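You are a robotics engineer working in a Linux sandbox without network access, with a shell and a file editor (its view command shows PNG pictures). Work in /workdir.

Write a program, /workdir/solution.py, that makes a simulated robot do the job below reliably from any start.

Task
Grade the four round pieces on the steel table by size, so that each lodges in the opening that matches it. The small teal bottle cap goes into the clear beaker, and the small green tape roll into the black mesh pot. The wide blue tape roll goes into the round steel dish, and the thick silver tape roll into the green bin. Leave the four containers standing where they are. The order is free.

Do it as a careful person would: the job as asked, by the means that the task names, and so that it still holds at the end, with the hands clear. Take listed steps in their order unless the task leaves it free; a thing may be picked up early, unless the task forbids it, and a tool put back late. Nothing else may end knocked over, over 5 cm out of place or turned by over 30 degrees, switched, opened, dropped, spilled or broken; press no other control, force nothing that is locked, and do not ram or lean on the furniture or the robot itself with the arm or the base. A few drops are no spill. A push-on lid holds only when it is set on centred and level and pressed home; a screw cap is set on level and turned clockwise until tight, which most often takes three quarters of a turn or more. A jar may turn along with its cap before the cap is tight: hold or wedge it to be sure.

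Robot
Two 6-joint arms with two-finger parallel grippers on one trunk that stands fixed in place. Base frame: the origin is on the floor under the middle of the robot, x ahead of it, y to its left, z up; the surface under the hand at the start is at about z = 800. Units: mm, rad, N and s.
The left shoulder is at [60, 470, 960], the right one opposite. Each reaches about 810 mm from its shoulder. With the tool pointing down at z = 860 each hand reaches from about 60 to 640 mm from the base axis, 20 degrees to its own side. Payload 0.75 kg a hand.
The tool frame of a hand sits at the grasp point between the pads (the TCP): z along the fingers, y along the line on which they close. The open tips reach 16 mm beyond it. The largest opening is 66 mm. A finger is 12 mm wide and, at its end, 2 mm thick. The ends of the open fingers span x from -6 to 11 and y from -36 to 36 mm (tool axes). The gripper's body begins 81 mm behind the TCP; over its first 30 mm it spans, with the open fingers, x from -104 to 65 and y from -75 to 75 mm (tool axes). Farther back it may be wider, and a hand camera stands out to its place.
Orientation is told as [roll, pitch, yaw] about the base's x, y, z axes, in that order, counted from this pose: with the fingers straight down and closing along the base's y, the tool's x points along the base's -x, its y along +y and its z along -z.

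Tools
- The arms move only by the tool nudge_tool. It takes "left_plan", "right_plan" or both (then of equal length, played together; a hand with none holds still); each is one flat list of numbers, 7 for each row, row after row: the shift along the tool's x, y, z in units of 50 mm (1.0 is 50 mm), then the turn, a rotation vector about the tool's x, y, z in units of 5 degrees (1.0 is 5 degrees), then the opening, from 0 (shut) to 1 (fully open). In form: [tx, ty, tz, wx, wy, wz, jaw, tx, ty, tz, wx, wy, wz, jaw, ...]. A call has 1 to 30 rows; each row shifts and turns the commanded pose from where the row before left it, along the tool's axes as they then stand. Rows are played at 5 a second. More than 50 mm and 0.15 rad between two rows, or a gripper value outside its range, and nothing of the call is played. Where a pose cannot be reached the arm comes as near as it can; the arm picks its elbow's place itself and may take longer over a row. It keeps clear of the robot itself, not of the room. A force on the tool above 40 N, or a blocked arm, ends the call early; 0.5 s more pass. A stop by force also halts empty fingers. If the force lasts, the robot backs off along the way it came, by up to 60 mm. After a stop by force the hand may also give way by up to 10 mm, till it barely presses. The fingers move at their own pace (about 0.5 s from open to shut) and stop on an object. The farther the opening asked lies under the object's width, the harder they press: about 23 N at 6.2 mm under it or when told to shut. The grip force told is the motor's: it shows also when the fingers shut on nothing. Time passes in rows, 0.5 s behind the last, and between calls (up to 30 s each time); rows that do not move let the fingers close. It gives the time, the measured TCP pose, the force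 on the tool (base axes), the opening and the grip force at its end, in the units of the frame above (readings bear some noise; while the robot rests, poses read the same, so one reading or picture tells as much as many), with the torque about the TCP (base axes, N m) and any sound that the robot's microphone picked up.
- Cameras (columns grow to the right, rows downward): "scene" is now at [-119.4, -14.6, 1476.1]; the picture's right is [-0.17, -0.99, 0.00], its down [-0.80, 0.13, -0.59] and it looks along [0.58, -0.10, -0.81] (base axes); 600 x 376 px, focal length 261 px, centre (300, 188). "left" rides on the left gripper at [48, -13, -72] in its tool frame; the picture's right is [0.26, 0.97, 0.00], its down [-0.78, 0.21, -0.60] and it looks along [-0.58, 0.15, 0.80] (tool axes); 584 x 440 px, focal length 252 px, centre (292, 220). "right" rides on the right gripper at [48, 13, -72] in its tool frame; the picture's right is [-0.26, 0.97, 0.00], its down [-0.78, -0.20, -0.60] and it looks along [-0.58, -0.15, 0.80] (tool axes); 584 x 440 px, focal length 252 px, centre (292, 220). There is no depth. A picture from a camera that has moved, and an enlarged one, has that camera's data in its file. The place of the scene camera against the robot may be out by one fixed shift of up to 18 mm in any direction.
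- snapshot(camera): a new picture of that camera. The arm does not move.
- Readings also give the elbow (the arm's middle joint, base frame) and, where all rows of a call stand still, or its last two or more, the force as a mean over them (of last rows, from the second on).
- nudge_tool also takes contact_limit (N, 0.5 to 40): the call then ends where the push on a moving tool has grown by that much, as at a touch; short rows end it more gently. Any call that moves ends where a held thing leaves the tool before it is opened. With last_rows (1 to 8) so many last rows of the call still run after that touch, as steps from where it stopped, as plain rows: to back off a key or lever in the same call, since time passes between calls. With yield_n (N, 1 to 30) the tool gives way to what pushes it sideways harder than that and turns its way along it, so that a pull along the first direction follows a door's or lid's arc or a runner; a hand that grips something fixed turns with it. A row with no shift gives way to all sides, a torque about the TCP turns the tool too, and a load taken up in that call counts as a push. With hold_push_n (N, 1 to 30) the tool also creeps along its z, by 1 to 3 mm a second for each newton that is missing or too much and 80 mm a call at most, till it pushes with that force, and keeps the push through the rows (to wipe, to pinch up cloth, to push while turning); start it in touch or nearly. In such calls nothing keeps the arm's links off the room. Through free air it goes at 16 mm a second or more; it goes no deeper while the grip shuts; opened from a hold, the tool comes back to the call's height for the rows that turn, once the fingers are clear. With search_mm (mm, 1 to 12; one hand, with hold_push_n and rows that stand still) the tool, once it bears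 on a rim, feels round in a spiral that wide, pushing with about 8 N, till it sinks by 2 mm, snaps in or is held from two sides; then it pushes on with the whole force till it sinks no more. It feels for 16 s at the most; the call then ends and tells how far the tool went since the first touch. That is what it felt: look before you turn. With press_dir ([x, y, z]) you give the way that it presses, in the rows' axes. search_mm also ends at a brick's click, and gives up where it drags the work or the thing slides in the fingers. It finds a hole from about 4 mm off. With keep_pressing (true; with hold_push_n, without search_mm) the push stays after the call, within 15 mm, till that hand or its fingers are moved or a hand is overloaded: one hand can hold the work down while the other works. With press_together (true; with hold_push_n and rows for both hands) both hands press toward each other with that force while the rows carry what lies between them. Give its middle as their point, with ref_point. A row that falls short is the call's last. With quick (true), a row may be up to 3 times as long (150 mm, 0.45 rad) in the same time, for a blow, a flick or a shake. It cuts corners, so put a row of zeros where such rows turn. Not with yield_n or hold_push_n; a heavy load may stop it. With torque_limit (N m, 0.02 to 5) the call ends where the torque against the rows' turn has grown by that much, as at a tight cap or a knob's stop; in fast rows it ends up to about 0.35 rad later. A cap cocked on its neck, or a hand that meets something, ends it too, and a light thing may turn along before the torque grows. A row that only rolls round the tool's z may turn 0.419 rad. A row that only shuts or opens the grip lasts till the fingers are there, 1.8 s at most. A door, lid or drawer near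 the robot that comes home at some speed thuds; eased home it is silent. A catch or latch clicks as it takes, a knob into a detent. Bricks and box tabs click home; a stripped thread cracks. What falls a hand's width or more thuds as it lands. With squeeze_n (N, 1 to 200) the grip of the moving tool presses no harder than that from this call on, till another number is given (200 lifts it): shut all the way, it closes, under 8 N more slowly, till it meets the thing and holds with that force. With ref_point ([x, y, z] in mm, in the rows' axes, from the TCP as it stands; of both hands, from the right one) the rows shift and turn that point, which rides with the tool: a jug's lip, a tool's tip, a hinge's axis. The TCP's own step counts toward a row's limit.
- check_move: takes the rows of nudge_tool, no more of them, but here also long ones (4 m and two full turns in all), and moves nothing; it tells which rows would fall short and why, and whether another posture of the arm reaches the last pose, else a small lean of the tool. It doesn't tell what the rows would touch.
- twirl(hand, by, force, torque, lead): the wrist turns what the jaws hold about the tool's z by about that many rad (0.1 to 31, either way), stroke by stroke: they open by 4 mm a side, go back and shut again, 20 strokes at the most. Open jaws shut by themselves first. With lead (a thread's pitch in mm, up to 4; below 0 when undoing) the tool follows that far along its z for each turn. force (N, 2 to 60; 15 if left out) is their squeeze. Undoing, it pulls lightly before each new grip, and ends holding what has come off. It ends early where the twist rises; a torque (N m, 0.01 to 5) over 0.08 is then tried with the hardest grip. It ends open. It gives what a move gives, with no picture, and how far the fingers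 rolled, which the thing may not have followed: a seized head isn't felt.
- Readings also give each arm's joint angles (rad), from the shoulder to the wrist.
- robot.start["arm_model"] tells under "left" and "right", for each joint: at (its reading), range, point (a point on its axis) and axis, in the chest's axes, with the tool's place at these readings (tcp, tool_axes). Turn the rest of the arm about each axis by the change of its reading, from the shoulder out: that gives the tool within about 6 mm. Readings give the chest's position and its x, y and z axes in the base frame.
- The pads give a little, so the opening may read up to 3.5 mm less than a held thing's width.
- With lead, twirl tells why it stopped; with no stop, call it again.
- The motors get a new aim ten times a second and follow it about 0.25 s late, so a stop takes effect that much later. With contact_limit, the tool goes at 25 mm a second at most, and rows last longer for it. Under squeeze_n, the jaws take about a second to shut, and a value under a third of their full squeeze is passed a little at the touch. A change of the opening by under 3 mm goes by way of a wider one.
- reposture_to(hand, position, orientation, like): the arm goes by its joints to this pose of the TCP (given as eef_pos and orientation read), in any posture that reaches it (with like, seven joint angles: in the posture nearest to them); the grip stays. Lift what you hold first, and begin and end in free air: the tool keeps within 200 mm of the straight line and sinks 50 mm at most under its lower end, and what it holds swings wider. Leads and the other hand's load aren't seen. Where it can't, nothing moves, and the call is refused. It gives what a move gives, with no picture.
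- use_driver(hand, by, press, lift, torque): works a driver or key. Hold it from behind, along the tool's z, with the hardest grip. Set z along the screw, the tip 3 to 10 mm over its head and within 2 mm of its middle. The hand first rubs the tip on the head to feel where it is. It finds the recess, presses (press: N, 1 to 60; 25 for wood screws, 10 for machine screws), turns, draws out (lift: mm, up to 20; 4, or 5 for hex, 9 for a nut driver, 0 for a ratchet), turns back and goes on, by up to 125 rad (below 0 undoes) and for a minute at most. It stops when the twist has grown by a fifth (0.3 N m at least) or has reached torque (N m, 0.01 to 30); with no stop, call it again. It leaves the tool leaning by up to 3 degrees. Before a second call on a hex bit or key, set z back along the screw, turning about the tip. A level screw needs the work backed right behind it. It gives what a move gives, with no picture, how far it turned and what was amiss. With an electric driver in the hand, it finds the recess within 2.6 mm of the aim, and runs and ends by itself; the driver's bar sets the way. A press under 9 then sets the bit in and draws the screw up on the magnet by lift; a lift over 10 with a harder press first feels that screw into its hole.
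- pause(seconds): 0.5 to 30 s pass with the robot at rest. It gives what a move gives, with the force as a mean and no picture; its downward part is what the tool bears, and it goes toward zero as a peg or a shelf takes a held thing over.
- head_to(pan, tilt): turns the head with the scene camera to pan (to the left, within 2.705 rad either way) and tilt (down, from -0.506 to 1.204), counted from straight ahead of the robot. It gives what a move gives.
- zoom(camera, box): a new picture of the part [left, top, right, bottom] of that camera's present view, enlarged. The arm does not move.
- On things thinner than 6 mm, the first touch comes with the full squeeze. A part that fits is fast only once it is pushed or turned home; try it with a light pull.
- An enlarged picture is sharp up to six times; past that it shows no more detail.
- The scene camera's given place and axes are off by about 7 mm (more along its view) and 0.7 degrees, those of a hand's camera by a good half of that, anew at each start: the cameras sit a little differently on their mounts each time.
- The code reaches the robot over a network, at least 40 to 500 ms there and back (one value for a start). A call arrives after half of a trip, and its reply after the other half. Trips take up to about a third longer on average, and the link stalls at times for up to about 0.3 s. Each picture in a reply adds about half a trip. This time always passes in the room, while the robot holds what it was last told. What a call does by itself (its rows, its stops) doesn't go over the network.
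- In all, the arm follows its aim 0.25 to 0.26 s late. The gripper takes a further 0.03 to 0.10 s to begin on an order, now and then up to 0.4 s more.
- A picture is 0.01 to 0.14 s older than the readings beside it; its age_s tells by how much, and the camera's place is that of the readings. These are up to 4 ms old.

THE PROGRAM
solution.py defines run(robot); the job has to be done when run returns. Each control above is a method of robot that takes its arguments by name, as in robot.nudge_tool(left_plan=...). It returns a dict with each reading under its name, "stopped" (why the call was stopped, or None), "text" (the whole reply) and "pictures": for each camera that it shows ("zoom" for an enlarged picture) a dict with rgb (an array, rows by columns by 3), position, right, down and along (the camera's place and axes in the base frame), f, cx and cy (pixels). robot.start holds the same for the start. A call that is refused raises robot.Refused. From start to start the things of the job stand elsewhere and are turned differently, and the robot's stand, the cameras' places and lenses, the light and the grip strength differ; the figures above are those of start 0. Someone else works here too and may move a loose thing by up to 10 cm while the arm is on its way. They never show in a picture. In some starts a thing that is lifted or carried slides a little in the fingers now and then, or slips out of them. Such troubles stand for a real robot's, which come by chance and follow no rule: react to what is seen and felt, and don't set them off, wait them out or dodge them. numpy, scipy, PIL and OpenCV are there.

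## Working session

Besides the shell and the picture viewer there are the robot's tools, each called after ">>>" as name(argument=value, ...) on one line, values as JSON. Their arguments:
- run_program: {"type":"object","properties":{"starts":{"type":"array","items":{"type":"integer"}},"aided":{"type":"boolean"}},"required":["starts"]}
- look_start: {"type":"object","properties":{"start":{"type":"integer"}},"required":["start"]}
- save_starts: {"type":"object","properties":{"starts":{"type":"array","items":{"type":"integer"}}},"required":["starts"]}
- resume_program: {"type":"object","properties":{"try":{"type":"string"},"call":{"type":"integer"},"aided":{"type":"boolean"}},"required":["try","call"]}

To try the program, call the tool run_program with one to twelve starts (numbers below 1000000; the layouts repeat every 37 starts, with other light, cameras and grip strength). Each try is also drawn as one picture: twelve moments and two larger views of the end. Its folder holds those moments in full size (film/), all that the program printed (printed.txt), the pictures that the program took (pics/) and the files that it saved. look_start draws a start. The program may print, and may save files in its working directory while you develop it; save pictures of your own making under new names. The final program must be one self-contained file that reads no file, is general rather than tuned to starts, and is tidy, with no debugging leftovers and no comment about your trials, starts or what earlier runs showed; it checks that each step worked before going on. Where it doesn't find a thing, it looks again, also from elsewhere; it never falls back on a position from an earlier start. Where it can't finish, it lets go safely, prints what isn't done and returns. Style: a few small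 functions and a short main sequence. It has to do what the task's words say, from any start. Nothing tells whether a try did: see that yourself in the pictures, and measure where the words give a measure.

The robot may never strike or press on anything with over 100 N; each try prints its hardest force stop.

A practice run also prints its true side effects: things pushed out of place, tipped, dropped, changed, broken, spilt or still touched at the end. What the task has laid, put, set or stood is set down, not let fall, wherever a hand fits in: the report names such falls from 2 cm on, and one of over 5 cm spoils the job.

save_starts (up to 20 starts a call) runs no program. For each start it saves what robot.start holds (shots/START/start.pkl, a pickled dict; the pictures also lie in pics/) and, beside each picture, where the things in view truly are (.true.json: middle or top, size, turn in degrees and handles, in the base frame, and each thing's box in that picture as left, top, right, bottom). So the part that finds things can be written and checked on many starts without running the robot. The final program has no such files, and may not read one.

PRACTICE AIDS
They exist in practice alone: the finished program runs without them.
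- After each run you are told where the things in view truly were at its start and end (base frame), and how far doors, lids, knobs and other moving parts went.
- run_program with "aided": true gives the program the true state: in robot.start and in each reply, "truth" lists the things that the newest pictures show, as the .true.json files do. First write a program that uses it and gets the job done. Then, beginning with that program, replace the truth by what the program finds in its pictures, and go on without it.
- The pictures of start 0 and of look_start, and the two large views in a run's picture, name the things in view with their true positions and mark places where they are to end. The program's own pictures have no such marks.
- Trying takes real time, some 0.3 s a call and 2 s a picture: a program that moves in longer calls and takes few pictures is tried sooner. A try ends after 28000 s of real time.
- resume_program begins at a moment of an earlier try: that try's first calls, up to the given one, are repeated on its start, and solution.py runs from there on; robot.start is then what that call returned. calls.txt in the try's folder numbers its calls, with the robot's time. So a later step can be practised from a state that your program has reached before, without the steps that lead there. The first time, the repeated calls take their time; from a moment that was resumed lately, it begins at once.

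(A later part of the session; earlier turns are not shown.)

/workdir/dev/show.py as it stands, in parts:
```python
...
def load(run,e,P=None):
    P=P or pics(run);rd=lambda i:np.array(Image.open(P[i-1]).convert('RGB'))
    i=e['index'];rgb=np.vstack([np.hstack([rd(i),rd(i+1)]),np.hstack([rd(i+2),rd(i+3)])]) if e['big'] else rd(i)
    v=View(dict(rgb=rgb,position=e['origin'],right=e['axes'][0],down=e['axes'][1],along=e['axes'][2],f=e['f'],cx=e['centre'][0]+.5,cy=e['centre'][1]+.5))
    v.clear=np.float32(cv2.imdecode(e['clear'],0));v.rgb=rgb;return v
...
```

>>> run_program(starts=[33], aided=true)

```text
start 33: the program ran to its end; ended at 64 s after 336 calls; force stops 0; side effects: none; picture: runs/029_start33/film.png
truly, at the start (base frame, mm): lid middle [300.0, -20.0, 812.0], turned -90.0 degrees; lab beaker middle [506.0, -39.0, 847.0], turned 6.0 degrees; insulating tape middle [270.0, -125.0, 809.0], turned 88.0 degrees; pen pot middle [395.0, -108.0, 849.0], turned -174.0 degrees; masking tape middle [311.0, 185.0, 812.0], turned -139.0 degrees; steel parts dish middle [570.0, 162.0, 821.0], turned 139.0 degrees; duct tape middle [289.0, -303.0, 824.0], turned -80.0 degrees; green parts bin middle [493.0, -318.0, 862.0], turned -172.0 degrees
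truly, at the end (base frame, mm): lid middle [300.0, -20.0, 812.0], turned -90.0 degrees; lab beaker middle [506.0, -39.0, 847.0], turned 6.0 degrees; insulating tape middle [270.0, -125.0, 809.0], turned 88.0 degrees; pen pot middle [395.0, -108.0, 849.0], turned -174.0 degrees; masking tape middle [311.0, 185.0, 812.0], turned -139.0 degrees; steel parts dish middle [570.0, 162.0, 821.0], turned 139.0 degrees; duct tape middle [289.0, -303.0, 824.0], turned -80.0 degrees; green parts bin middle [493.0, -318.0, 862.0], turned -172.0 degrees
```

```bash
cd /workdir; python3 - <<'E'
import json,collections
D=json.load(open('runs/029_start33/trunk.json'))
print(collections.Counter(d[6] for d in D))
T=collections.defaultdict(list)
for s,x,y,yaw,lean,row,why,_ in D: T[(s,y,yaw,lean)].append('%4s%s'%(955-5*(row-2) if row else '-', '' if 'body' in why or not row else '*'))
for y in sorted({k[1] for k in T}):
    print(y,' | '.join('%d/%d:'%k[2:]+''.join(v) for k,v in T.items() if k[1]==y))
E
```

```text
Counter({"the arm would meet the robot's body": 259, '': 75, "the arm can't take that pose from this posture": 2})
-520 0/0: 960 920 865 840 820   - | 30/0: 960 935 920 870 820   - | 60/0: 960 940 925 895 855   - | 90/0: 960 940 925 895 855   - | -45/0: 935 925 905 855 820   - | 45/20: 960 940 925 895 870 830 | 0/20: 960 920 900 880 865 850 | 0/40: 960 960* 960* 930 910 895
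-430 0/0: 955 915 860 830   -   - | 30/0: 930 915 875 850   -   - | 60/0: 960 930 915 880 840   - | 90/0: 960 935 920 890 845   - | -45/0: 960 935 920 880 840   - | 45/20: 960 920 895 875 855   - | 0/20: 960 940 890 870 855 835 | 0/40: 960 960 960 935 895 885
-330 0/0: 855 850 850   -   -   - | 30/0: 850 850 850 850   -   - | 60/0: 850 850 850 850 825   - | 90/0: 850 850 850 850 825   - | -45/0: 855 850 850 850 815   - | 45/20: 855 850 850 850 825   - | 0/20: 870 855 845   -   -   - | 0/40: 890 875 865 845 820 815
-196 0/0: 850 850 850   -   -   - | 30/0: 850 850 845 845   -   - | 60/0: 850 850 850 850 820   - | 90/0: 850 850 850 850 825   - | -45/0: 850 850 850 850 815   - | 45/20: 850 850 850 850 825   - | 0/20: 850 850 845   -   -   - | 0/40: 850 850 840 825 815   -
-60 0/0: 845 845 845   -   -   - | 30/0: 845 845 845 845   -   - | 60/0: 845 845 845 845 820   - | 90/0: 845 845 845 845 820   - | -45/0: 845 845 845 845   -   - | 45/20: 850 850 850 845 820   - | 0/20: 850 850 840   -   -   - | 0/40: 850 850 840 820   -   -
200 0/0: 850 850 845   -   -   - | -30/0: 850 845 845 845   -   - | -60/0: 850 850 845 845 820   - | -90/0: 850 850 850 845 825   - | 45/0: 850 850 850 845 815   - | -45/20: 850 850 850 850 825   - | 0/20: 850 850 845   -   -   - | 0/40: 850 850 840 825 815   -
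400 0/0: 940 915 860   -   -   - | -30/0: 930 860 850 850   -   - | -60/0: 920 905 865 850 825   - | -90/0: 940 925 910 875 835   - | 45/0: 950 930 910 875 835   - | -45/20: 930 905 895 865 850 820 | 0/20: 960 935 880 855 825   - | 0/40: 960 960 960 910 870 845
```

```bash
cd /workdir; grep -n "zoom" runs/026_start31/calls.txt | awk '{printf "%s ",$1}' ; echo; tail -52 runs/026_start31/calls.txt | awk '{printf "%s:%s:%s ",$1,$2,substr($4,1,4)}'; ls runs/026_start31/pics | grep png | tail -18 | tr '\n' ' '; cd dev; python3 - <<'E'
import glob
from PIL import Image
P=[p for p in sorted(glob.glob('/workdir/runs/026_start31/pics/*.png')) if 'zoom' not in p][-4:]
M=Image.new('RGB',(1168,700))
for i,p in enumerate(P): M.paste(Image.open(p).convert('RGB').crop((0,0,584,350)),(584*(i%2),350*(i//2)))
M.save('/tmp/a.png');print(P)
E
```

```text
4:4 5:5 6:6 7:7 32:32 33:33 34:34 35:35 50:50 51:51 52:52 53:53 82:82 83:83 84:84 85:85 94:94 95:95 96:96 97:97 132:132 133:133 134:134 135:135 180:180 181:181 182:182 183:183 
132:206.6:zoom 133:206.9:zoom 134:207.2:zoom 135:207.4:zoom 136:221.2:nudg 137:222.2:nudg 138:222.4:snap 139:225.7:nudg 140:226.7:nudg 141:227.8:nudg 142:228.0:snap 143:230.7:nudg 144:232.2:nudg 145:233.6:nudg 146:234.9:nudg 147:235.1:snap 148:236.6:nudg 149:236.8:snap 150:238.6:nudg 151:240.1:nudg 152:241.2:nudg 153:242.8:nudg 154:245.7:nudg 155:249.8:nudg 156:250.8:nudg 157:251.9:nudg 158:252.1:snap 159:253.9:nudg 160:254.0:snap 161:255.7:nudg 162:256.7:nudg 163:256.9:snap 164:258.6:nudg 165:259.6:nudg 166:259.8:snap 167:261.5:nudg 168:262.6:nudg 169:262.7:snap 170:264.9:nudg 171:266.1:nudg 172:267.2:nudg 173:267.4:snap 174:269.2:nudg 175:270.9:nudg 176:272.4:nudg 177:276.2:nudg 178:277.3:nudg 179:278.4:nudg 180:278.6:zoom 181:278.8:zoom 182:279.1:zoom 183:279.3:zoom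 157_zoom.png 158_zoom.png 159_zoom.png 160_zoom.png 165_right.png 169_right.png 175_right.png 177_right.png 187_right.png 189_right.png 192_right.png 195_right.png 198_right.png 203_right.png 210_zoom.png 211_zoom.png 213_zoom.png 214_zoom.png ['/workdir/runs/026_start31/pics/192_right.png', '/workdir/runs/026_start31/pics/195_right.png', '/workdir/runs/026_start31/pics/198_right.png', '/workdir/runs/026_start31/pics/203_right.png']
```

View /tmp/a.png

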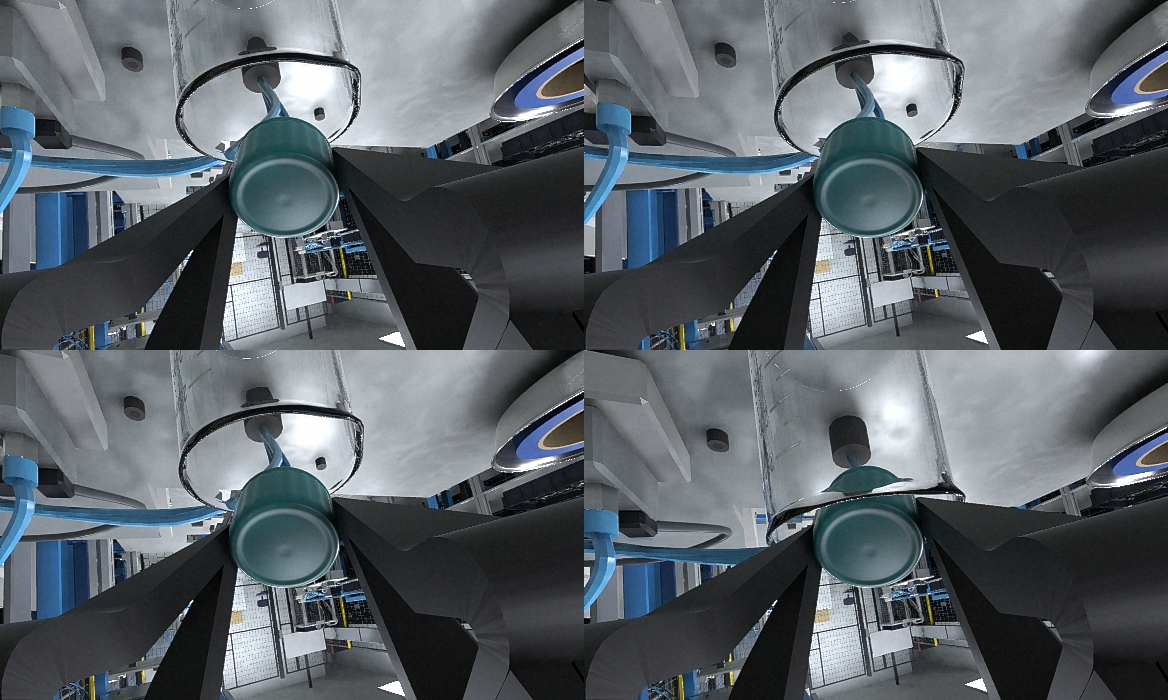

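```bash
cd /workdir; ls; ls dev; wc -l dev/core.py; diff dev/core.py dev/core_v6.py && echo same; sed -n 1,330p dev/core.py
```

```text
dev
pics
runs
shots
solution.py
start0
a.txt
b.txt
base.py
build.sh
calbk.py
calpot.py
calpot2.py
calpot3.py
calpot4.py
col.py
collect.py
core.py
core_v1.py
core_v2.py
core_v3.py
core_v4.py
core_v5.py
core_v6.py
crop.py
data.py
edge_setup.py
endcheck.py
exp_tail.py
fit.py
fric.py
fric2.py
fric3.py
fric4.py
handerr.py
hands_0.pkl
hands_7.pkl
heat.py
lg.sh
mont.py
mounts.pkl
prof.py
reach.py
scenes.pkl
see.py
show.py
t_binaim.py
t_binclose.py
t_edge.py
t_far.py
t_force.py
t_grey.py
t_hand.py
t_hand2.py
t_inside.py
t_plan.py
t_pred.py
t_scene.py
t_slide.py
t_trunk.py
tail.py
tips0.py
918 dev/core.py
same
"""Sorts the four round pieces on the table into their containers.

Things are found by fitting models of their edges to pictures: all over the table with the scene camera, then with a
hand camera while the hand comes down. Hand poses are chosen on a height map of the table. Lengths are in mm. The
origin of a thing is the middle of its top.
"""
from collections import namedtuple
from contextlib import suppress

import cv2
import numpy as np
from scipy.optimize import minimize
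from scipy.spatial.transform import Rotation

TABLE = 800.0
TABLE_MIDDLE = np.array([490.0, -100.0])
TABLE_SPAN, INNER_SPAN = (300, 530), (180, 370)  # from the middle: as far as things may be, and well inside the edges
FENCE = -530.0  # the fence on the right is beyond this y, and beyond all things
CRUISE = 965.0  # a hand whose lowest point is at this height clears all things
CLEARANCE = 30.0  # of a carried piece over what stands on its way
FULL_OPENING = 66.0
WRIST = 200.0  # from the TCP back to the wrist's middle
BLOCKED_FORCE = 15.0
PARTLY = 0.7  # the share of its least score that a half hidden thing has to show
TRIES = 5
UP = np.array([0.0, 0.0, 1.0])
FINGERS_DOWN = np.diag([-1.0, 1.0, -1.0])
SIGHT_LINE = np.array([-0.27, 0.0, 0.963])  # from a hand's camera past the fingers, in tool axes

Pose = namedtuple("Pose", "position rotation score", defaults=[0.0])
Edge = namedtuple("Edge", "points tangents face other look")
Shape = namedtuple("Shape", "outline height hollow edges step least_score")
Job = namedtuple("Job", "container grip_radius grip_width grip_depth")

JOBS = {
    "silver roll": Job("bin", 48, 19, 22),
    "blue roll": Job("dish", 47, 17.5, 16),
    "green roll": Job("pot", 24.3, 14, 13),
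    "cap": Job("beaker", 0, 39, 15),
}


class Setback(Exception):
    """A step did not work out; the table has to be looked over again."""


class Missing(Exception):
    """Neither the scene camera nor the hands find a thing."""


# ---------------------------------------------------------------- geometry

def turn(degrees):
    return Rotation.from_rotvec(np.radians(degrees)).as_matrix()


def turn_of(rotation):
    return np.degrees(Rotation.from_matrix(rotation).as_rotvec())


def hand_rotation(yaw, lean, toward):
    """Fingers down and turned by yaw, then leaned so that they point toward that bearing (degrees)."""
    return turn(lean * turn(toward * UP) @ [0, -1, 0]) @ turn(yaw * UP) @ FINGERS_DOWN


def placed(points, pose):
    return pose.position + points @ pose.rotation.T


def at_height(position, z):
    return np.array([*position[:2], z])


def circle(radius, z=0.0, count=48):
    angle = np.arange(count) * 2 * np.pi / count
    return np.c_[radius * np.cos(angle), radius * np.sin(angle), np.full(count, z)]


def rectangle(x, y, z):
    return np.array([(x, y, z), (-x, y, z), (-x, -y, z), (x, -y, z)], float)


def lattice(*axes):
    return np.stack(np.meshgrid(*axes), -1).reshape(-1, len(axes))


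# ---------------------------------------------------------------- models of the things and the hand

# How an edge looks. Colours are steps in log(red / green) and log(blue / green), from outside to inside.
LINE, GREY, DARK, TEAL, DARK_LINE = ("line", 0), ("grey", 0), ("dark", 0), ("teal", 0), ("dark line", 1.3)
GREEN, BLUE = ("colour", (-0.52, -0.48)), ("colour", (-0.24, 0.45))
SILVER_CORE, GREEN_CORE, BLUE_CORE = ("colour", (0.12, -0.18)), ("colour", (0.64, 0.3)), ("colour", (0.36, -0.63))


def ring(radius, z, look, face=(0, 0), other=(0, 0), count=48):
    """A round edge that shows where just one of its two faces does; these are given as (outward, upward)."""
    out = circle(1, 0, count)
    normals = [a * out + b * UP for a, b in (face, other)]
    return Edge(circle(radius, z, count), np.cross(UP, out) * (face[1] * other[0] or 1), *normals, look)


def straight(start, end, face, other, look, spacing):
    """A straight edge that shows where just one of its two faces does; these are given by their normals."""
    run = np.subtract(end, start)
    count = int(np.linalg.norm(run) / spacing)
    points = start + (np.arange(count)[:, None] + 0.5) / count * run
    tangent = run * np.sign(run @ np.cross(face, other))
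    return Edge(points, *(np.tile(vector, (count, 1)) for vector in (tangent, face, other)), look)


def joined(*edges):
    return Edge(*(np.concatenate(part) for part in list(zip(*edges))[:4]), edges[0].look)


def cylinder(radius, top, foot, look, side=1):
    """The outline of a cylinder, or with side -1 of a hole."""
    return joined(ring(radius, top, look, (0, 1), (side, 0), 32), ring(radius, foot, look, (0, -1), (side, 0), 32))


def flanks(radius, height):
    facets, ridges = circle(1, 0, 20), circle(radius, 0, 40)[1::2]
    return joined(*(straight(point, point - height * UP, face, other, LINE, 14)
                    for point, face, other in zip(ridges, facets, np.roll(facets, -1, 0))))


def bin_edges():
    back, front = (0, 1, -0.03), (0, -1, -0.06)
    edges = [((-74, 116, 0), (74, 116, 0), UP, back), ((-69, 112.5, -125), (69, 112.5, -125), -UP, back),
             ((-71, -120, -61.5), (71, -120, -61.5), UP, front), ((-69, -112.5, -125), (69, -112.5, -125), -UP, front)]
    for s in (-1, 1):
        side, top_back, top_front = (s, 0, -0.04), (74 * s, 116, 0), (74 * s, -120, 0)
        foot_back, foot_front = (69 * s, 112.5, -125), (69 * s, -112.5, -125)
        edges += [(top_back, top_front, UP, side), (foot_back, foot_front, -UP, side),
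                  (top_back, foot_back, back, side), (top_front, foot_front, front, side)]
    return joined(*(straight(*edge, GREEN, 18) for edge in edges))


# In the order of searching: what is found is left out of the picture for the fainter things after it.
SHAPES = {
    "blue roll": Shape(circle(56), 25, hollow=[], step=3, least_score=0.4,
                       edges=[cylinder(56, 0, -25, BLUE), ring(41, 0, BLUE_CORE, (0, 1))]),
    "silver roll": Shape(circle(57.5), 48, hollow=[], step=3, least_score=0.62,
                         edges=[cylinder(57.5, 0, -48, GREY), ring(41, 0, SILVER_CORE, (0, 1))]),
    "green roll": Shape(circle(31, 0, 28), 19, hollow=[], step=3, least_score=0.4,
                        edges=[cylinder(31, 0, -19, GREEN), ring(20.6, 0, GREEN_CORE, (0, 1))]),
    "cap": Shape(circle(19.7, 0, 20), 24, hollow=[], step=3, least_score=0.52,
                 edges=[cylinder(19.5, -2, -24, TEAL), cylinder(19.5, -2, -24, LINE)]),
    "bin": Shape(rectangle(75, 120, 0), 125, hollow=[rectangle(67, 110, -120)], step=9, least_score=0.4,
                 edges=[bin_edges()]),
    "dish": Shape(circle(74), 42, hollow=[circle(72, -10), circle(68, -20), circle(63, -28)], step=2.5, least_score=0.5,
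                  edges=[joined(ring(73.3, -0.5, LINE, count=64), ring(63, -30, LINE, (-1, 0.3)),
                                ring(64, -31, LINE, (1, -0.3)))]),
    "pot": Shape(circle(41), 98, hollow=[circle(37, -93)], step=2.5, least_score=0.45,
                 edges=[cylinder(40, -0.5, -8, DARK), cylinder(40, -0.5, -8, LINE),
                        cylinder(37.3, -1.2, -6.3, DARK, -1), ring(39.5, -97, LINE, (0, -1), (1, 0), 32)]),
    "beaker": Shape(circle(36), 94, hollow=[circle(32, -90)], step=2, least_score=0.45,
                    edges=[ring(34.6, 0, DARK_LINE), ring(34.6, 0, LINE), flanks(34.6, 94)]),
}


def is_wide(name):
    return name in JOBS and JOBS[name].grip_radius > 40


def hull(name):
    shape = SHAPES[name]
    return np.vstack([shape.outline, shape.outline - shape.height * UP])


def middle(name, pose):
    return placed(-SHAPES[name].height / 2 * UP, pose)


def is_on_edge(pose):
    return pose.rotation[2, 2] < 0.7


def finger(opening, side, backs):
    """The corners of a finger's cross-sections so far back from its tip, in tool axes."""
    corners = []
    for back in backs:
        inner, outer = opening / 2 + 0.085 * back, opening / 2 + min(1.56 + 0.43 * back, 26)
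        near, far = 8.9 + 0.2 * back, -0.8 - 0.33 * back
        corners += [(x, side * y, 16 - back) for x, y in ((near, outer), (near, inner), (far, inner), (far, outer))]
    return np.array(corners)


def finger_edges(opening):
    edges = []
    for side in (-1, 1):
        tip, root = finger(opening, side, [0]), finger(opening, side, [40])
        edges += [(tip[0], root[0], (1, 0, 0), (0, side, 0.4)), (tip[2], root[2], (0, -side, 0), (-1, 0, 0.3)),
                  (tip[0], tip[2], (0, -side, 0), UP)]
    return [joined(*(straight(*edge, DARK, 2) for edge in edges))]


def fingers(opening):
    return np.vstack([finger(opening, side, range(0, 61, 3)) for side in (-1, 1)])


def hand_body(sign):
    """Points on the fingers' roots, their rail, the camera, the housing and the wrist, in tool axes."""
    return np.vstack([lattice([-30, 0, 27], [-36, 0, 36], [-50]),
                      lattice(np.linspace(-40, 25, 4), np.linspace(-77, 77, 9), [-78, -105]),
                      lattice([35, 62], -13 * sign + np.array([-13, 13]), [-70, -100]),
                      lattice([-120, -95, -67], [-22, 0, 22], [-88]), circle(45, -WRIST, 8)])


# ---------------------------------------------------------------- seeing

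class View:
    """A picture with its camera: brightness and colour in logs, the way its edges run, and which parts count."""

    def __init__(self, picture):
        red, green, blue = np.moveaxis(np.log(picture["rgb"].astype(np.float32) + 10), 2, 0)
        self.shades = np.dstack([(red + green + blue) / 3, red - green, blue - green])
        self.shades -= np.median(self.shades[::4, ::4], (0, 1))
        smooth = cv2.GaussianBlur(self.shades[..., 0], (0, 0), 0.6)
        across, down = cv2.Sobel(smooth, -1, 1, 0), cv2.Sobel(smooth, -1, 0, 1)
        energy = cv2.GaussianBlur(across ** 2 + down ** 2, (0, 0), 1.5)
        energy = energy + 3 * np.median(energy) + 1e-6
        self.grain = np.dstack([across ** 2 - down ** 2, 2 * across * down]) / energy[..., None]
        self.clear, self.layers = np.ones_like(red), {}
        self.origin = np.array(picture["position"], float)
        self.axes = np.array([picture["right"], picture["down"], picture["along"]], float)
        self.f = float(picture["f"])
        self.centre = np.array([picture["cx"], picture["cy"]], np.float32) - 0.5

    def area(self, points):
        """The part of the picture within the outline of these points."""
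        area, local = np.zeros_like(self.clear), (points - self.origin) @ self.axes.T
        if local[:, 2].max() > 5:
            outline = cv2.convexHull(np.int32(self.centre + self.f * local[:, :2] / np.maximum(local[:, 2:], 5)))
            cv2.fillConvexPoly(area, outline, 1)
        return area

    def hide(self, area):
        self.clear, self.layers = self.clear * (1 - cv2.dilate(area, np.ones((5, 5)))), {}

    def hide_thing(self, name, pose):
        """Leaves a thing out of the picture, but not what shows through a roll."""
        bore = max(JOBS[name].grip_radius - JOBS[name].grip_width / 2, 0) if name in JOBS else 0
        top, foot = (self.area(placed(circle(bore, z), pose)) for z in (0, -SHAPES[name].height))
        self.hide(self.area(placed(hull(name), pose)) * (1 - top * foot))

    def blur_for(self, step, position):
        """The blur in pixels that suits a search in such steps at that place; prepares the layers with it."""
        blur = round(max(0.9, 0.4 * step * self.f / np.linalg.norm(position - self.origin)), 1)
        if blur not in self.layers:
            self.layers[blur] = [np.dstack([cv2.GaussianBlur(layer, (0, 0), blur), self.clear])
                                 for layer in (self.shades, self.grain)]
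        return float(blur)


def evidence(look, layers, u, v, du, dv, reach):
    """How strongly an edge of that look shows at (u, v) across (du, dv), and whether these spots are in view."""
    kind, value = look
    shades, grain = layers
    if kind in ("line", "grey"):
        on = cv2.remap(grain, u, v, cv2.INTER_LINEAR)
        strength = on[..., 0] * (du * du - dv * dv) + on[..., 1] * 2 * du * dv
        if kind == "grey":
            redness = cv2.remap(shades, u + reach * du, v + reach * dv, cv2.INTER_LINEAR)[..., 1]
            strength *= np.clip(2 + 5 * redness, 0, 1)
        return strength, on[..., 2] > 0.9
    inside, outside = (cv2.remap(shades, u + k * du, v + k * dv, cv2.INTER_LINEAR) for k in (reach, -reach))
    step = inside - outside
    if kind == "colour":
        red, blue = np.float32(value / np.dot(value, value))
        along = step[..., 1] * red + step[..., 2] * blue
        strength = (along - abs(step[..., 1] * blue - step[..., 2] * red)) * (along < 2.2)
    elif kind == "teal":
        inner, outer = (np.maximum(-side[..., 1] - abs(side[..., 2]), 0) for side in (inside, outside))
        strength = 1.5 * inner / (1 + 5 * outer) - 1.5 * outer
    elif kind == "dark":
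        strength = -step[..., 0]
    else:
        on = cv2.remap(shades, u, v, cv2.INTER_LINEAR)
        strength = 2 * (np.minimum(inside, outside) - on)[..., 0]
    strength = np.maximum(strength, 0)
    return strength / (strength + 0.3), np.minimum(inside[..., 3], outside[..., 3]) > 0.9


def match(view, blur, edges, positions, rotation):
    """How well the picture shows these edges at each of the positions, from 0 to about 1."""
    places = np.float32((positions - view.origin) @ view.axes.T)
    total = seen = wanted = 0
    for edge in edges:
        points, tangents, face, other = (np.float32(part @ (view.axes @ rotation).T) for part in edge[:4])
        face_away, other_away = (places @ normals.T + (points * normals).sum(1) for normals in (face, other))
        side = np.float32(face_away <= 0) - (other_away < 0)
        depth = np.maximum(places[:, 2:] + points[:, 2], 5)
        x, y = (places[:, :1] + points[:, 0]) / depth, (places[:, 1:2] + points[:, 1]) / depth
        du, dv = tangents[:, 1] - y * tangents[:, 2], x * tangents[:, 2] - tangents[:, 0]
        unit = side / np.sqrt(du * du + dv * dv + 1e-9)
        reach = 2 * blur + (edge.look[1] / 2 * view.f / depth if edge.look[0] == "dark line" else 0)
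        u, v = view.centre[0] + view.f * x, view.centre[1] + view.f * y
        strength, clear = evidence(edge.look, view.layers[blur], u, v, du * unit, dv * unit, reach)
        total += (abs(side) * clear * strength).sum(1)
        seen += (abs(side) * clear).sum(1)
        wanted += abs(side).sum(1)
    return total / (0.75 * seen + 0.25 * wanted + 1)


def refine(view, edges, step, start, slack):
    """The best pose near the start. Slack is the likely shift, and turn in degrees about the thing's own axes."""
    free = np.diag(slack)[np.flatnonzero(slack)]
    amounts, ways = np.zeros(len(free)), np.eye(len(free))
    ways[2, :3] = 2 * (start.position - view.origin) / np.linalg.norm(start.position - view.origin)

    def moved(amounts):
        change = amounts @ free
        return start.position + change[:3], start.rotation @ turn(change[3:])

    def cost(amounts):
        position, rotation = moved(amounts)
        return 0.005 * amounts @ amounts - match(view, blur, edges, position[None], rotation)[0]

    for size in (step, step / 3):
        blur = view.blur_for(size, start.position)
        simplex = amounts + np.vstack([np.zeros(len(free)), ways * size / 8])
        options = dict(initial_simplex=simplex, xatol=0.01, fatol=1e-3)
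        result = minimize(cost, amounts, method="Nelder-Mead", options=options)
        amounts = result.x
    return Pose(*moved(amounts), -result.fun)


def fit(view, edges, step, guess, span, yaws=(0,), slack=(8, 8, 8, 0, 0, 0)):
    """The best pose for the edges within span of the guess: a grid search with these yaws, then refining."""
    def merit(scores, positions):
```

```bash
cd /workdir; sed -n 330,660p dev/core.py
```

```text
    def merit(scores, positions):
        return scores - 0.05 * ((positions - guess.position) ** 2).sum(-1) / max(span) ** 2

    xs, ys, zs = (np.arange(-(reach // size), reach // size + 1) * size
                  for reach, size in zip(span, (step, step, 1.5 * step)))
    blur, starts = view.blur_for(step, guess.position), []
    for yaw, z in lattice(yaws, zs):
        positions, rotation = guess.position + lattice(xs, ys, [z]), turn(yaw * UP) @ guess.rotation
        for part in np.array_split(positions, len(positions) // 2000 + 1):
            merits = merit(match(view, blur, edges, part, rotation), part)
            starts.append(Pose(part[merits.argmax()], rotation, merits.max()))
    starts.sort(key=lambda pose: -pose.score)
    refined = [refine(view, edges, step, start, slack) for start in starts[:4]]
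    return max(refined, key=lambda pose: merit(pose.score, pose.position))


def locate(view, name, guess, span, any_turn=False, tilt=0, sink=8, share=1.0):
    """Where the thing is near the guess, or None if less than this share of its usual least score shows there."""
    shape = SHAPES[name]
    yaws = [0] if name != "bin" else np.arange(0, 360, 7.5) if any_turn else [-5, 0, 5]
    pose = fit(view, shape.edges, shape.step, guess, span, yaws, (8, 8, sink, tilt, tilt, 5 * (name == "bin")))
    return pose if pose.score > share * shape.least_score else None


def locate_on_edge(view, piece, guess, span):
    """Where a piece stands on its edge, as it may after a fall, or None."""
    shape = SHAPES[piece]
    guess = Pose(guess.position + (shape.outline.max() - shape.height) * UP, turn([90, 0, 0]))
    pose = fit(view, shape.edges, 2 * shape.step, guess, (*span, 0), range(0, 360, 15), (8, 8, 8, 8, 8, 0))
    return pose if pose.score > max(shape.least_score, 0.5) + 0.03 else None


def locate_any_way_up(view, name, guess, span, **options):
    flat = locate(view, name, guess, span, **options)
    on_edge = name in JOBS and locate_on_edge(view, name, guess, (54, 54))
    return on_edge if on_edge and (not flat or on_edge.score > flat.score + 0.1) else flat


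def standing(name, xy, rotation=np.eye(3)):
    return Pose(at_height(xy, TABLE + SHAPES[name].height), rotation)


def scene_view(robot):
    """The middle of the scene camera's view, put together from four enlarged pictures."""
    whole = robot.start["pictures"]["scene"]
    height, width = np.array(whole["rgb"].shape[:2]) * whole["f"] / 900
    tiles = [[robot.zoom(camera="scene", box=[left, top, left + width, top + height])["pictures"]["zoom"]
              for left in (whole["cx"] - width, whole["cx"])] for top in (whole["cy"] - height, whole["cy"])]
    return View(dict(tiles[0][0], rgb=np.vstack([np.hstack([tile["rgb"] for tile in row]) for row in tiles])))


def on_table(view, name, guess, span):
    """Where the thing stands on the table by the scene camera, or None."""
    pose = locate(view, name, guess, (*span, 0), any_turn=True)
    if pose is None:
        return None
    view.hide_thing(name, pose)
    ray = pose.position - view.origin
    return pose._replace(position=view.origin + ray * (guess.position[2] - view.origin[2]) / ray[2])


def survey(robot):
    view = scene_view(robot)
    found = {name: on_table(view, name, standing(name, TABLE_MIDDLE), TABLE_SPAN) for name in SHAPES}
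    return {name: pose for name, pose in found.items() if pose}


# ---------------------------------------------------------------- an arm

class Arm:
    """One arm. Its joints are soft and have play, so every move goes by the measured pose till the hand is there."""

    def __init__(self, robot, side):
        self.robot, self.side, self.sign = robot, side, 1 if side == "left" else -1
        self.shoulder = np.add(robot.start["chest position"], robot.start["arm_model"][side]["point"][1])
        self.body = hand_body(self.sign)
        self.skew, self.skew_weight = np.zeros(3), np.full(3, 0.1)  # from the hand's turn as read to its turn as seen
        self.shift = np.zeros(3)  # from where the scene camera puts a thing to where this hand finds it
        self.senses = np.zeros(3)  # the ways in which the base, shoulder and elbow joints last turned
        self.mount_errors = []  # from where the camera sees the fingers to where they are read, in tool axes
        self.jaw, self.load, self.grip, self.taken_from = FULL_OPENING, None, None, None
        self.read(robot.start)
        camera = View(robot.start["pictures"][side])
        self.camera = Pose((camera.origin - self.position) @ self.rotation, camera.axes @ self.rotation)

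    @property
    def wrist(self):
        return self.position - WRIST * self.rotation[:, 2]

    @property
    def heading(self):
        return turn(self.bearing(self.position - WRIST * self.read_rotation[:, 2]) * UP)

    @property
    def level(self):
        return turn(self.heading @ self.skew)

    @property
    def rotation(self):
        return self.level @ self.read_rotation

    def straighten(self, error, weight):
        """Takes a seen error of the hand's turn into a running mean, which turns along with the arm."""
        self.skew_weight = np.minimum(self.skew_weight, 1) + weight
        self.skew = np.clip(self.skew + weight / self.skew_weight * (turn_of(error) @ self.heading), -5, 5)

    def read(self, reply):
        self.position = np.array(reply[self.side + "_eef_pos"], float)
        self.read_rotation = Rotation.from_euler("xyz", reply[self.side + "_orientation"]).as_matrix() @ FINGERS_DOWN
        self.elbow, self.opening = reply[self.side + "_elbow"], reply[self.side + "_opening"]
        self.push, reason = reply[self.side + "_ft_force"][2], reply.get("stopped")
        self.stopped = bool(reason) and "left the tool" not in reason  # a slip is told by the opening

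    def send(self, rows):
        plan = [float(value) for row in rows for value in (*row, self.jaw / FULL_OPENING)]
        self.read(self.robot.nudge_tool(**{self.side + "_plan": plan}))
        if self.load and self.opening < JOBS[self.load].grip_width / 2:
            lost, self.load = self.load, None
            raise Setback(f"the {lost} slipped out of the fingers")

    def levers(self, point):
        """The axes of the base, shoulder and elbow joints, and how a point moves as each of them turns."""
        axes = self.heading.T[[2, 1, 1]]
        return axes, np.cross(axes, point - np.array([self.shoulder, self.shoulder, self.elbow]))

    def note_senses(self, wrist_way, least):
        """Notes which way the joints turn that go by at least this angle (rad) as the wrist goes that way."""
        turns = np.linalg.solve(self.levers(self.wrist)[1].T, wrist_way)
        self.senses = np.where(abs(turns) > least, np.sign(turns), self.senses)

    def take_up(self, wrist_way):
        """A row that takes up the play of the joints that are to turn back. The shoulder's grows with the reach."""
        before, reach = self.senses, np.linalg.norm(self.position - self.shoulder) / 1000
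        self.note_senses(wrist_way, 0.003)
        angles = (self.senses - before) * (0.003, 0.009 + 0.017 * reach, 0.009)
        axes, ways = self.levers(self.position)
        return *(angles @ ways @ self.read_rotation / 50), *(np.degrees(angles) @ axes @ self.read_rotation / 5)

    def nudge(self, position, rotation, row_length):
        way, twist = position - self.position, turn_of(self.rotation.T @ rotation)
        wrist_way = position - WRIST * rotation[:, 2] - self.wrist
        count = int(min(29, max(np.linalg.norm(way) / row_length, np.linalg.norm(twist) / 6.5) + 1))
        rows = [(*(way @ self.read_rotation @ turn(twist * row / count) / 50 / count), *(twist / 5 / count))
                for row in range(count)]
        self.send([self.take_up(wrist_way), *rows])
        self.note_senses(wrist_way, 0.05)

    def move(self, position, rotation):
        for _ in range(4):
            distance = np.linalg.norm(position - self.position)
            if distance < 6 and np.allclose(rotation, self.rotation, atol=0.03):
                break
            self.nudge(position, rotation, 15 if self.load else 35)
            if self.stopped or np.linalg.norm(position - self.position) > 25 + distance / 2:
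                raise Setback(f"the {self.side} hand was stopped on its way")

    def lower(self, position, rotation, step):
        """Comes down to the position in steps, stops where something is in the way, and tells how much is left."""
        stalls = 0
        while True:
            before = self.position[2]
            self.nudge(at_height(position, max(position[2], before - step)), rotation, step / 2)
            stalls += self.position[2] > before - 1.5
            if self.stopped or self.push > BLOCKED_FORCE or stalls == 2 or self.position[2] < position[2] + 2:
                return self.position[2] - position[2]

    def set_jaw(self, opening):
        self.jaw = opening
        self.send(np.zeros((3, 6)))

    def tips(self):
        """Points on the fingers and their load, in tool axes."""
        return np.vstack([fingers(self.opening), *([placed(hull(self.load), self.grip)] if self.load else [])])

    def cruise_height(self, rotation):
        return CRUISE - (np.vstack([self.tips(), self.body]) @ rotation[2]).min()

    def rise(self, ceiling=np.inf):
        height = min(ceiling, self.cruise_height(self.rotation))
        if self.position[2] < height - 10:
            self.move(at_height(self.position, height), self.rotation)

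    def move_over(self, position, rotation, ceiling=np.inf):
        """Goes up and then across to above the position, at the cruising height or a lower ceiling."""
        self.rise(ceiling)
        self.move(at_height(position, min(ceiling, self.cruise_height(rotation))), rotation)

    def park(self):
        self.rise()
        self.jaw = FULL_OPENING
        self.move(np.array([220, 400 * self.sign, 1120]), FINGERS_DOWN)

    def bearing(self, position):
        return np.degrees(np.arctan2(*(position - self.shoulder)[1::-1]))

    def strain(self, positions, rotations):
        """A cost for poses near full stretch; endless beyond it and where the wrist would have to flip."""
        axis = rotations[..., 2]
        wrist = positions - WRIST * axis - self.shoulder
        distance, flat = np.linalg.norm(wrist, axis=-1), np.linalg.norm(wrist[..., :2], axis=-1)
        forearm = np.arctan2(wrist[..., 2], flat) - np.arccos(np.minimum(distance / 606, 1))
        bend = (axis * wrist)[..., :2].sum(-1) / flat * np.sin(forearm) - axis[..., 2] * np.cos(forearm)
        return np.where((distance < 586) & (bend > 0.25), 0.5 * np.maximum(distance - 560, 0), np.inf)

    def look(self):
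        """A picture from this hand with the fingers and their load left out; notes how the load sits in them."""
        view = View(self.robot.snapshot(camera=self.side)["pictures"][self.side])
        self.read_rotation = view.axes.T @ self.camera.rotation
        self.position = view.origin - self.read_rotation @ self.camera.position
        tool = Pose(self.position, self.rotation)
        view.axes, view.origin = view.axes @ self.level.T, placed(self.camera.position, tool)
        if not self.load and self.opening > 40:
            seen = fit(view, finger_edges(self.opening), 1.5, tool, (12, 12, 12))
            if seen.score > 0.45:
                self.mount_errors.append((tool.position - seen.position) @ tool.rotation)
        if self.mount_errors:
            view.origin += tool.rotation @ np.median(self.mount_errors, 0)
        for side in (-1, 1):
            view.hide(view.area(placed(finger(self.opening, side, [0, 57, 68]), tool)))
        if self.load:
            guess = Pose(placed(self.grip.position, tool), tool.rotation @ self.grip.rotation)
            seen = locate(view, self.load, guess, (9, 9, 9), tilt=8, share=PARTLY) or guess
            self.grip = Pose((seen.position - tool.position) @ tool.rotation, tool.rotation.T @ seen.rotation)
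            view.hide_thing(self.load, seen)
        return view


# ---------------------------------------------------------------- choosing hand poses

class HeightMap:
    """The heights on the table, cell by square millimetre, with every thing grown sideways and upward."""
    CORNER, SIZE = np.array([-200, -1000]), (1300, 1800)

    def __init__(self, things, left_out, sideways, upward):
        heights = np.full(self.SIZE, TABLE, np.float32)
        fence = min(FENCE, *(placed(SHAPES[name].outline, pose)[:, 1].min() - 25 for name, pose in things.items()))
        heights[:, :int(fence - self.CORNER[1])] = 2 * TABLE
        for name in sorted(things.keys() - {left_out}, key=JOBS.__contains__):
            for outline in (SHAPES[name].outline, *SHAPES[name].hollow):
                points = placed(outline, things[name])
                cv2.fillConvexPoly(heights, self.cells(points)[:, ::-1].copy(), points[:, 2].max() + upward)
        disc = np.hypot(*np.mgrid[-15:16, -15:16]) <= sideways
        self.heights = cv2.dilate(heights, np.uint8(disc))

    def cells(self, points):
        return np.int32(np.round(points[:, :2] - self.CORNER))

    def lowest(self, positions, points):
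        """How low these points, given from the TCP, can come straight down with the TCP over each position."""
        stride = np.array([self.SIZE[1], 1])
        index = (self.cells(positions) @ stride)[:, None] + np.int32(np.round(points[:, :2])) @ stride
        return (self.heights.take(index, mode="clip") - points[:, 2]).max(1)


def release_opening(piece):
    """Wide enough that the piece cannot jam between the fingers as it tips."""
    job = JOBS[piece]
    return np.hypot(job.grip_width, job.grip_depth) + 4


def plan_release(arm, piece, grip, things, maps):
    """The cost, the place of the piece in its container's axes and the hand's rotation for the shortest fall."""
    job, container = JOBS[piece], things[JOBS[piece].container]
    floor = SHAPES[job.container].hollow[-1]
    room = floor[:, :2].max(0) - SHAPES[piece].outline[:, 0].max()
    spots = lattice(np.linspace(-1, 1, 7), np.linspace(-1, 1, 7))
    centre = middle(piece, grip)
    near = np.vstack([placed(hull(piece), grip), fingers(release_opening(piece))])
    rest = container.position[2] + floor[0, 2] + SHAPES[piece].height / 2
    targets = placed(np.c_[spots * room, np.zeros(len(spots))], container)
    bearing = arm.bearing(container.position + arm.shift)
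    best = (np.inf, None, None)
    for yaw, lean, toward in lattice(range(-90, 91, 15), range(0, 61, 5), range(-40, 41, 20)):
        rotation = hand_rotation(bearing + yaw, lean, bearing + toward)
        tilt = np.degrees(np.arccos(np.clip((rotation @ grip.rotation)[2, 2], -1, 1)))
        if tilt > 45 or (lean == 0 and toward != 0):
            continue
        positions = targets - rotation @ centre
        positions[:, 2] = CRUISE - (near @ rotation[2]).min()
        cost = arm.strain(positions + arm.shift * (1, 1, 0), rotation)
        if np.isinf(cost).all():
            continue
        positions[:, 2] = np.maximum(maps[0].lowest(positions, near @ rotation.T),
                                     maps[1].lowest(positions, arm.body @ rotation.T))
        centres = positions + rotation @ centre
        cost += centres[:, 2] - rest + 4 * (spots ** 2).sum(1) + 0.03 * abs(yaw) + 0.03 * abs(toward) + 0.1 * tilt
        cost[centres[:, 2] > container.position[2] + 15] = np.inf
        if cost.min() < best[0]:
            best = (cost.min(), centres[cost.argmin()] - container.position, rotation)
    return best


def grip_pose(arm, piece, lean):
    """The piece in tool axes as the leaning fingers take it: across its middle, or by its wall beside the camera."""
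    job, rotation = JOBS[piece], hand_rotation(0, lean, 0).T
    return Pose(np.array([4, arm.sign * job.grip_radius, 11]) + (job.grip_depth - 5) * rotation[:, 2], rotation)


def pick_opening(piece):
    return min(JOBS[piece].grip_width + 28, FULL_OPENING)


def height_maps(things, piece):
    """A tight map for the fingers and their load, and a roomy one for the rest of the hand."""
    return HeightMap(things, piece, 3.5, 0), HeightMap(things, piece, 13, 6)


def plan_grasp(arm, piece, things):
    """The grip and the hand's rotation that keep clear of the neighbours and suit the container best."""
    maps, top = height_maps(things, piece), things[piece].position
    bearing = arm.bearing(top + arm.shift)
    hand = np.vstack([fingers(pick_opening(piece)), arm.body])
    best = (np.inf, None, None)
    for lean in range(0, 46, 5):
        grip, options = grip_pose(arm, piece, lean), []
        for yaw in range(-105, 106, 15):
            rotation = hand_rotation(bearing + yaw, lean, bearing + yaw)
            position = top - rotation @ grip.position
            above = at_height(position, arm.cruise_height(rotation) + SHAPES[piece].height - JOBS[piece].grip_depth)
            tight, roomy = (max(0, heights.lowest(position[None], hand @ rotation.T)[0] - position[2])
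                            for heights in maps)
            strain = arm.strain(np.array([position, above]) + arm.shift * (1, 1, 0), rotation).max()
            options.append((strain + 20 * tight + roomy + 0.05 * abs(yaw) + 0.3 * lean, rotation))
        cost, rotation = min(options, key=lambda option: option[0])
        if cost < best[0]:
            cost += plan_release(arm, piece, grip, things, maps)[0]
        if cost < best[0]:
            best = (cost, grip, rotation)
    return best
```

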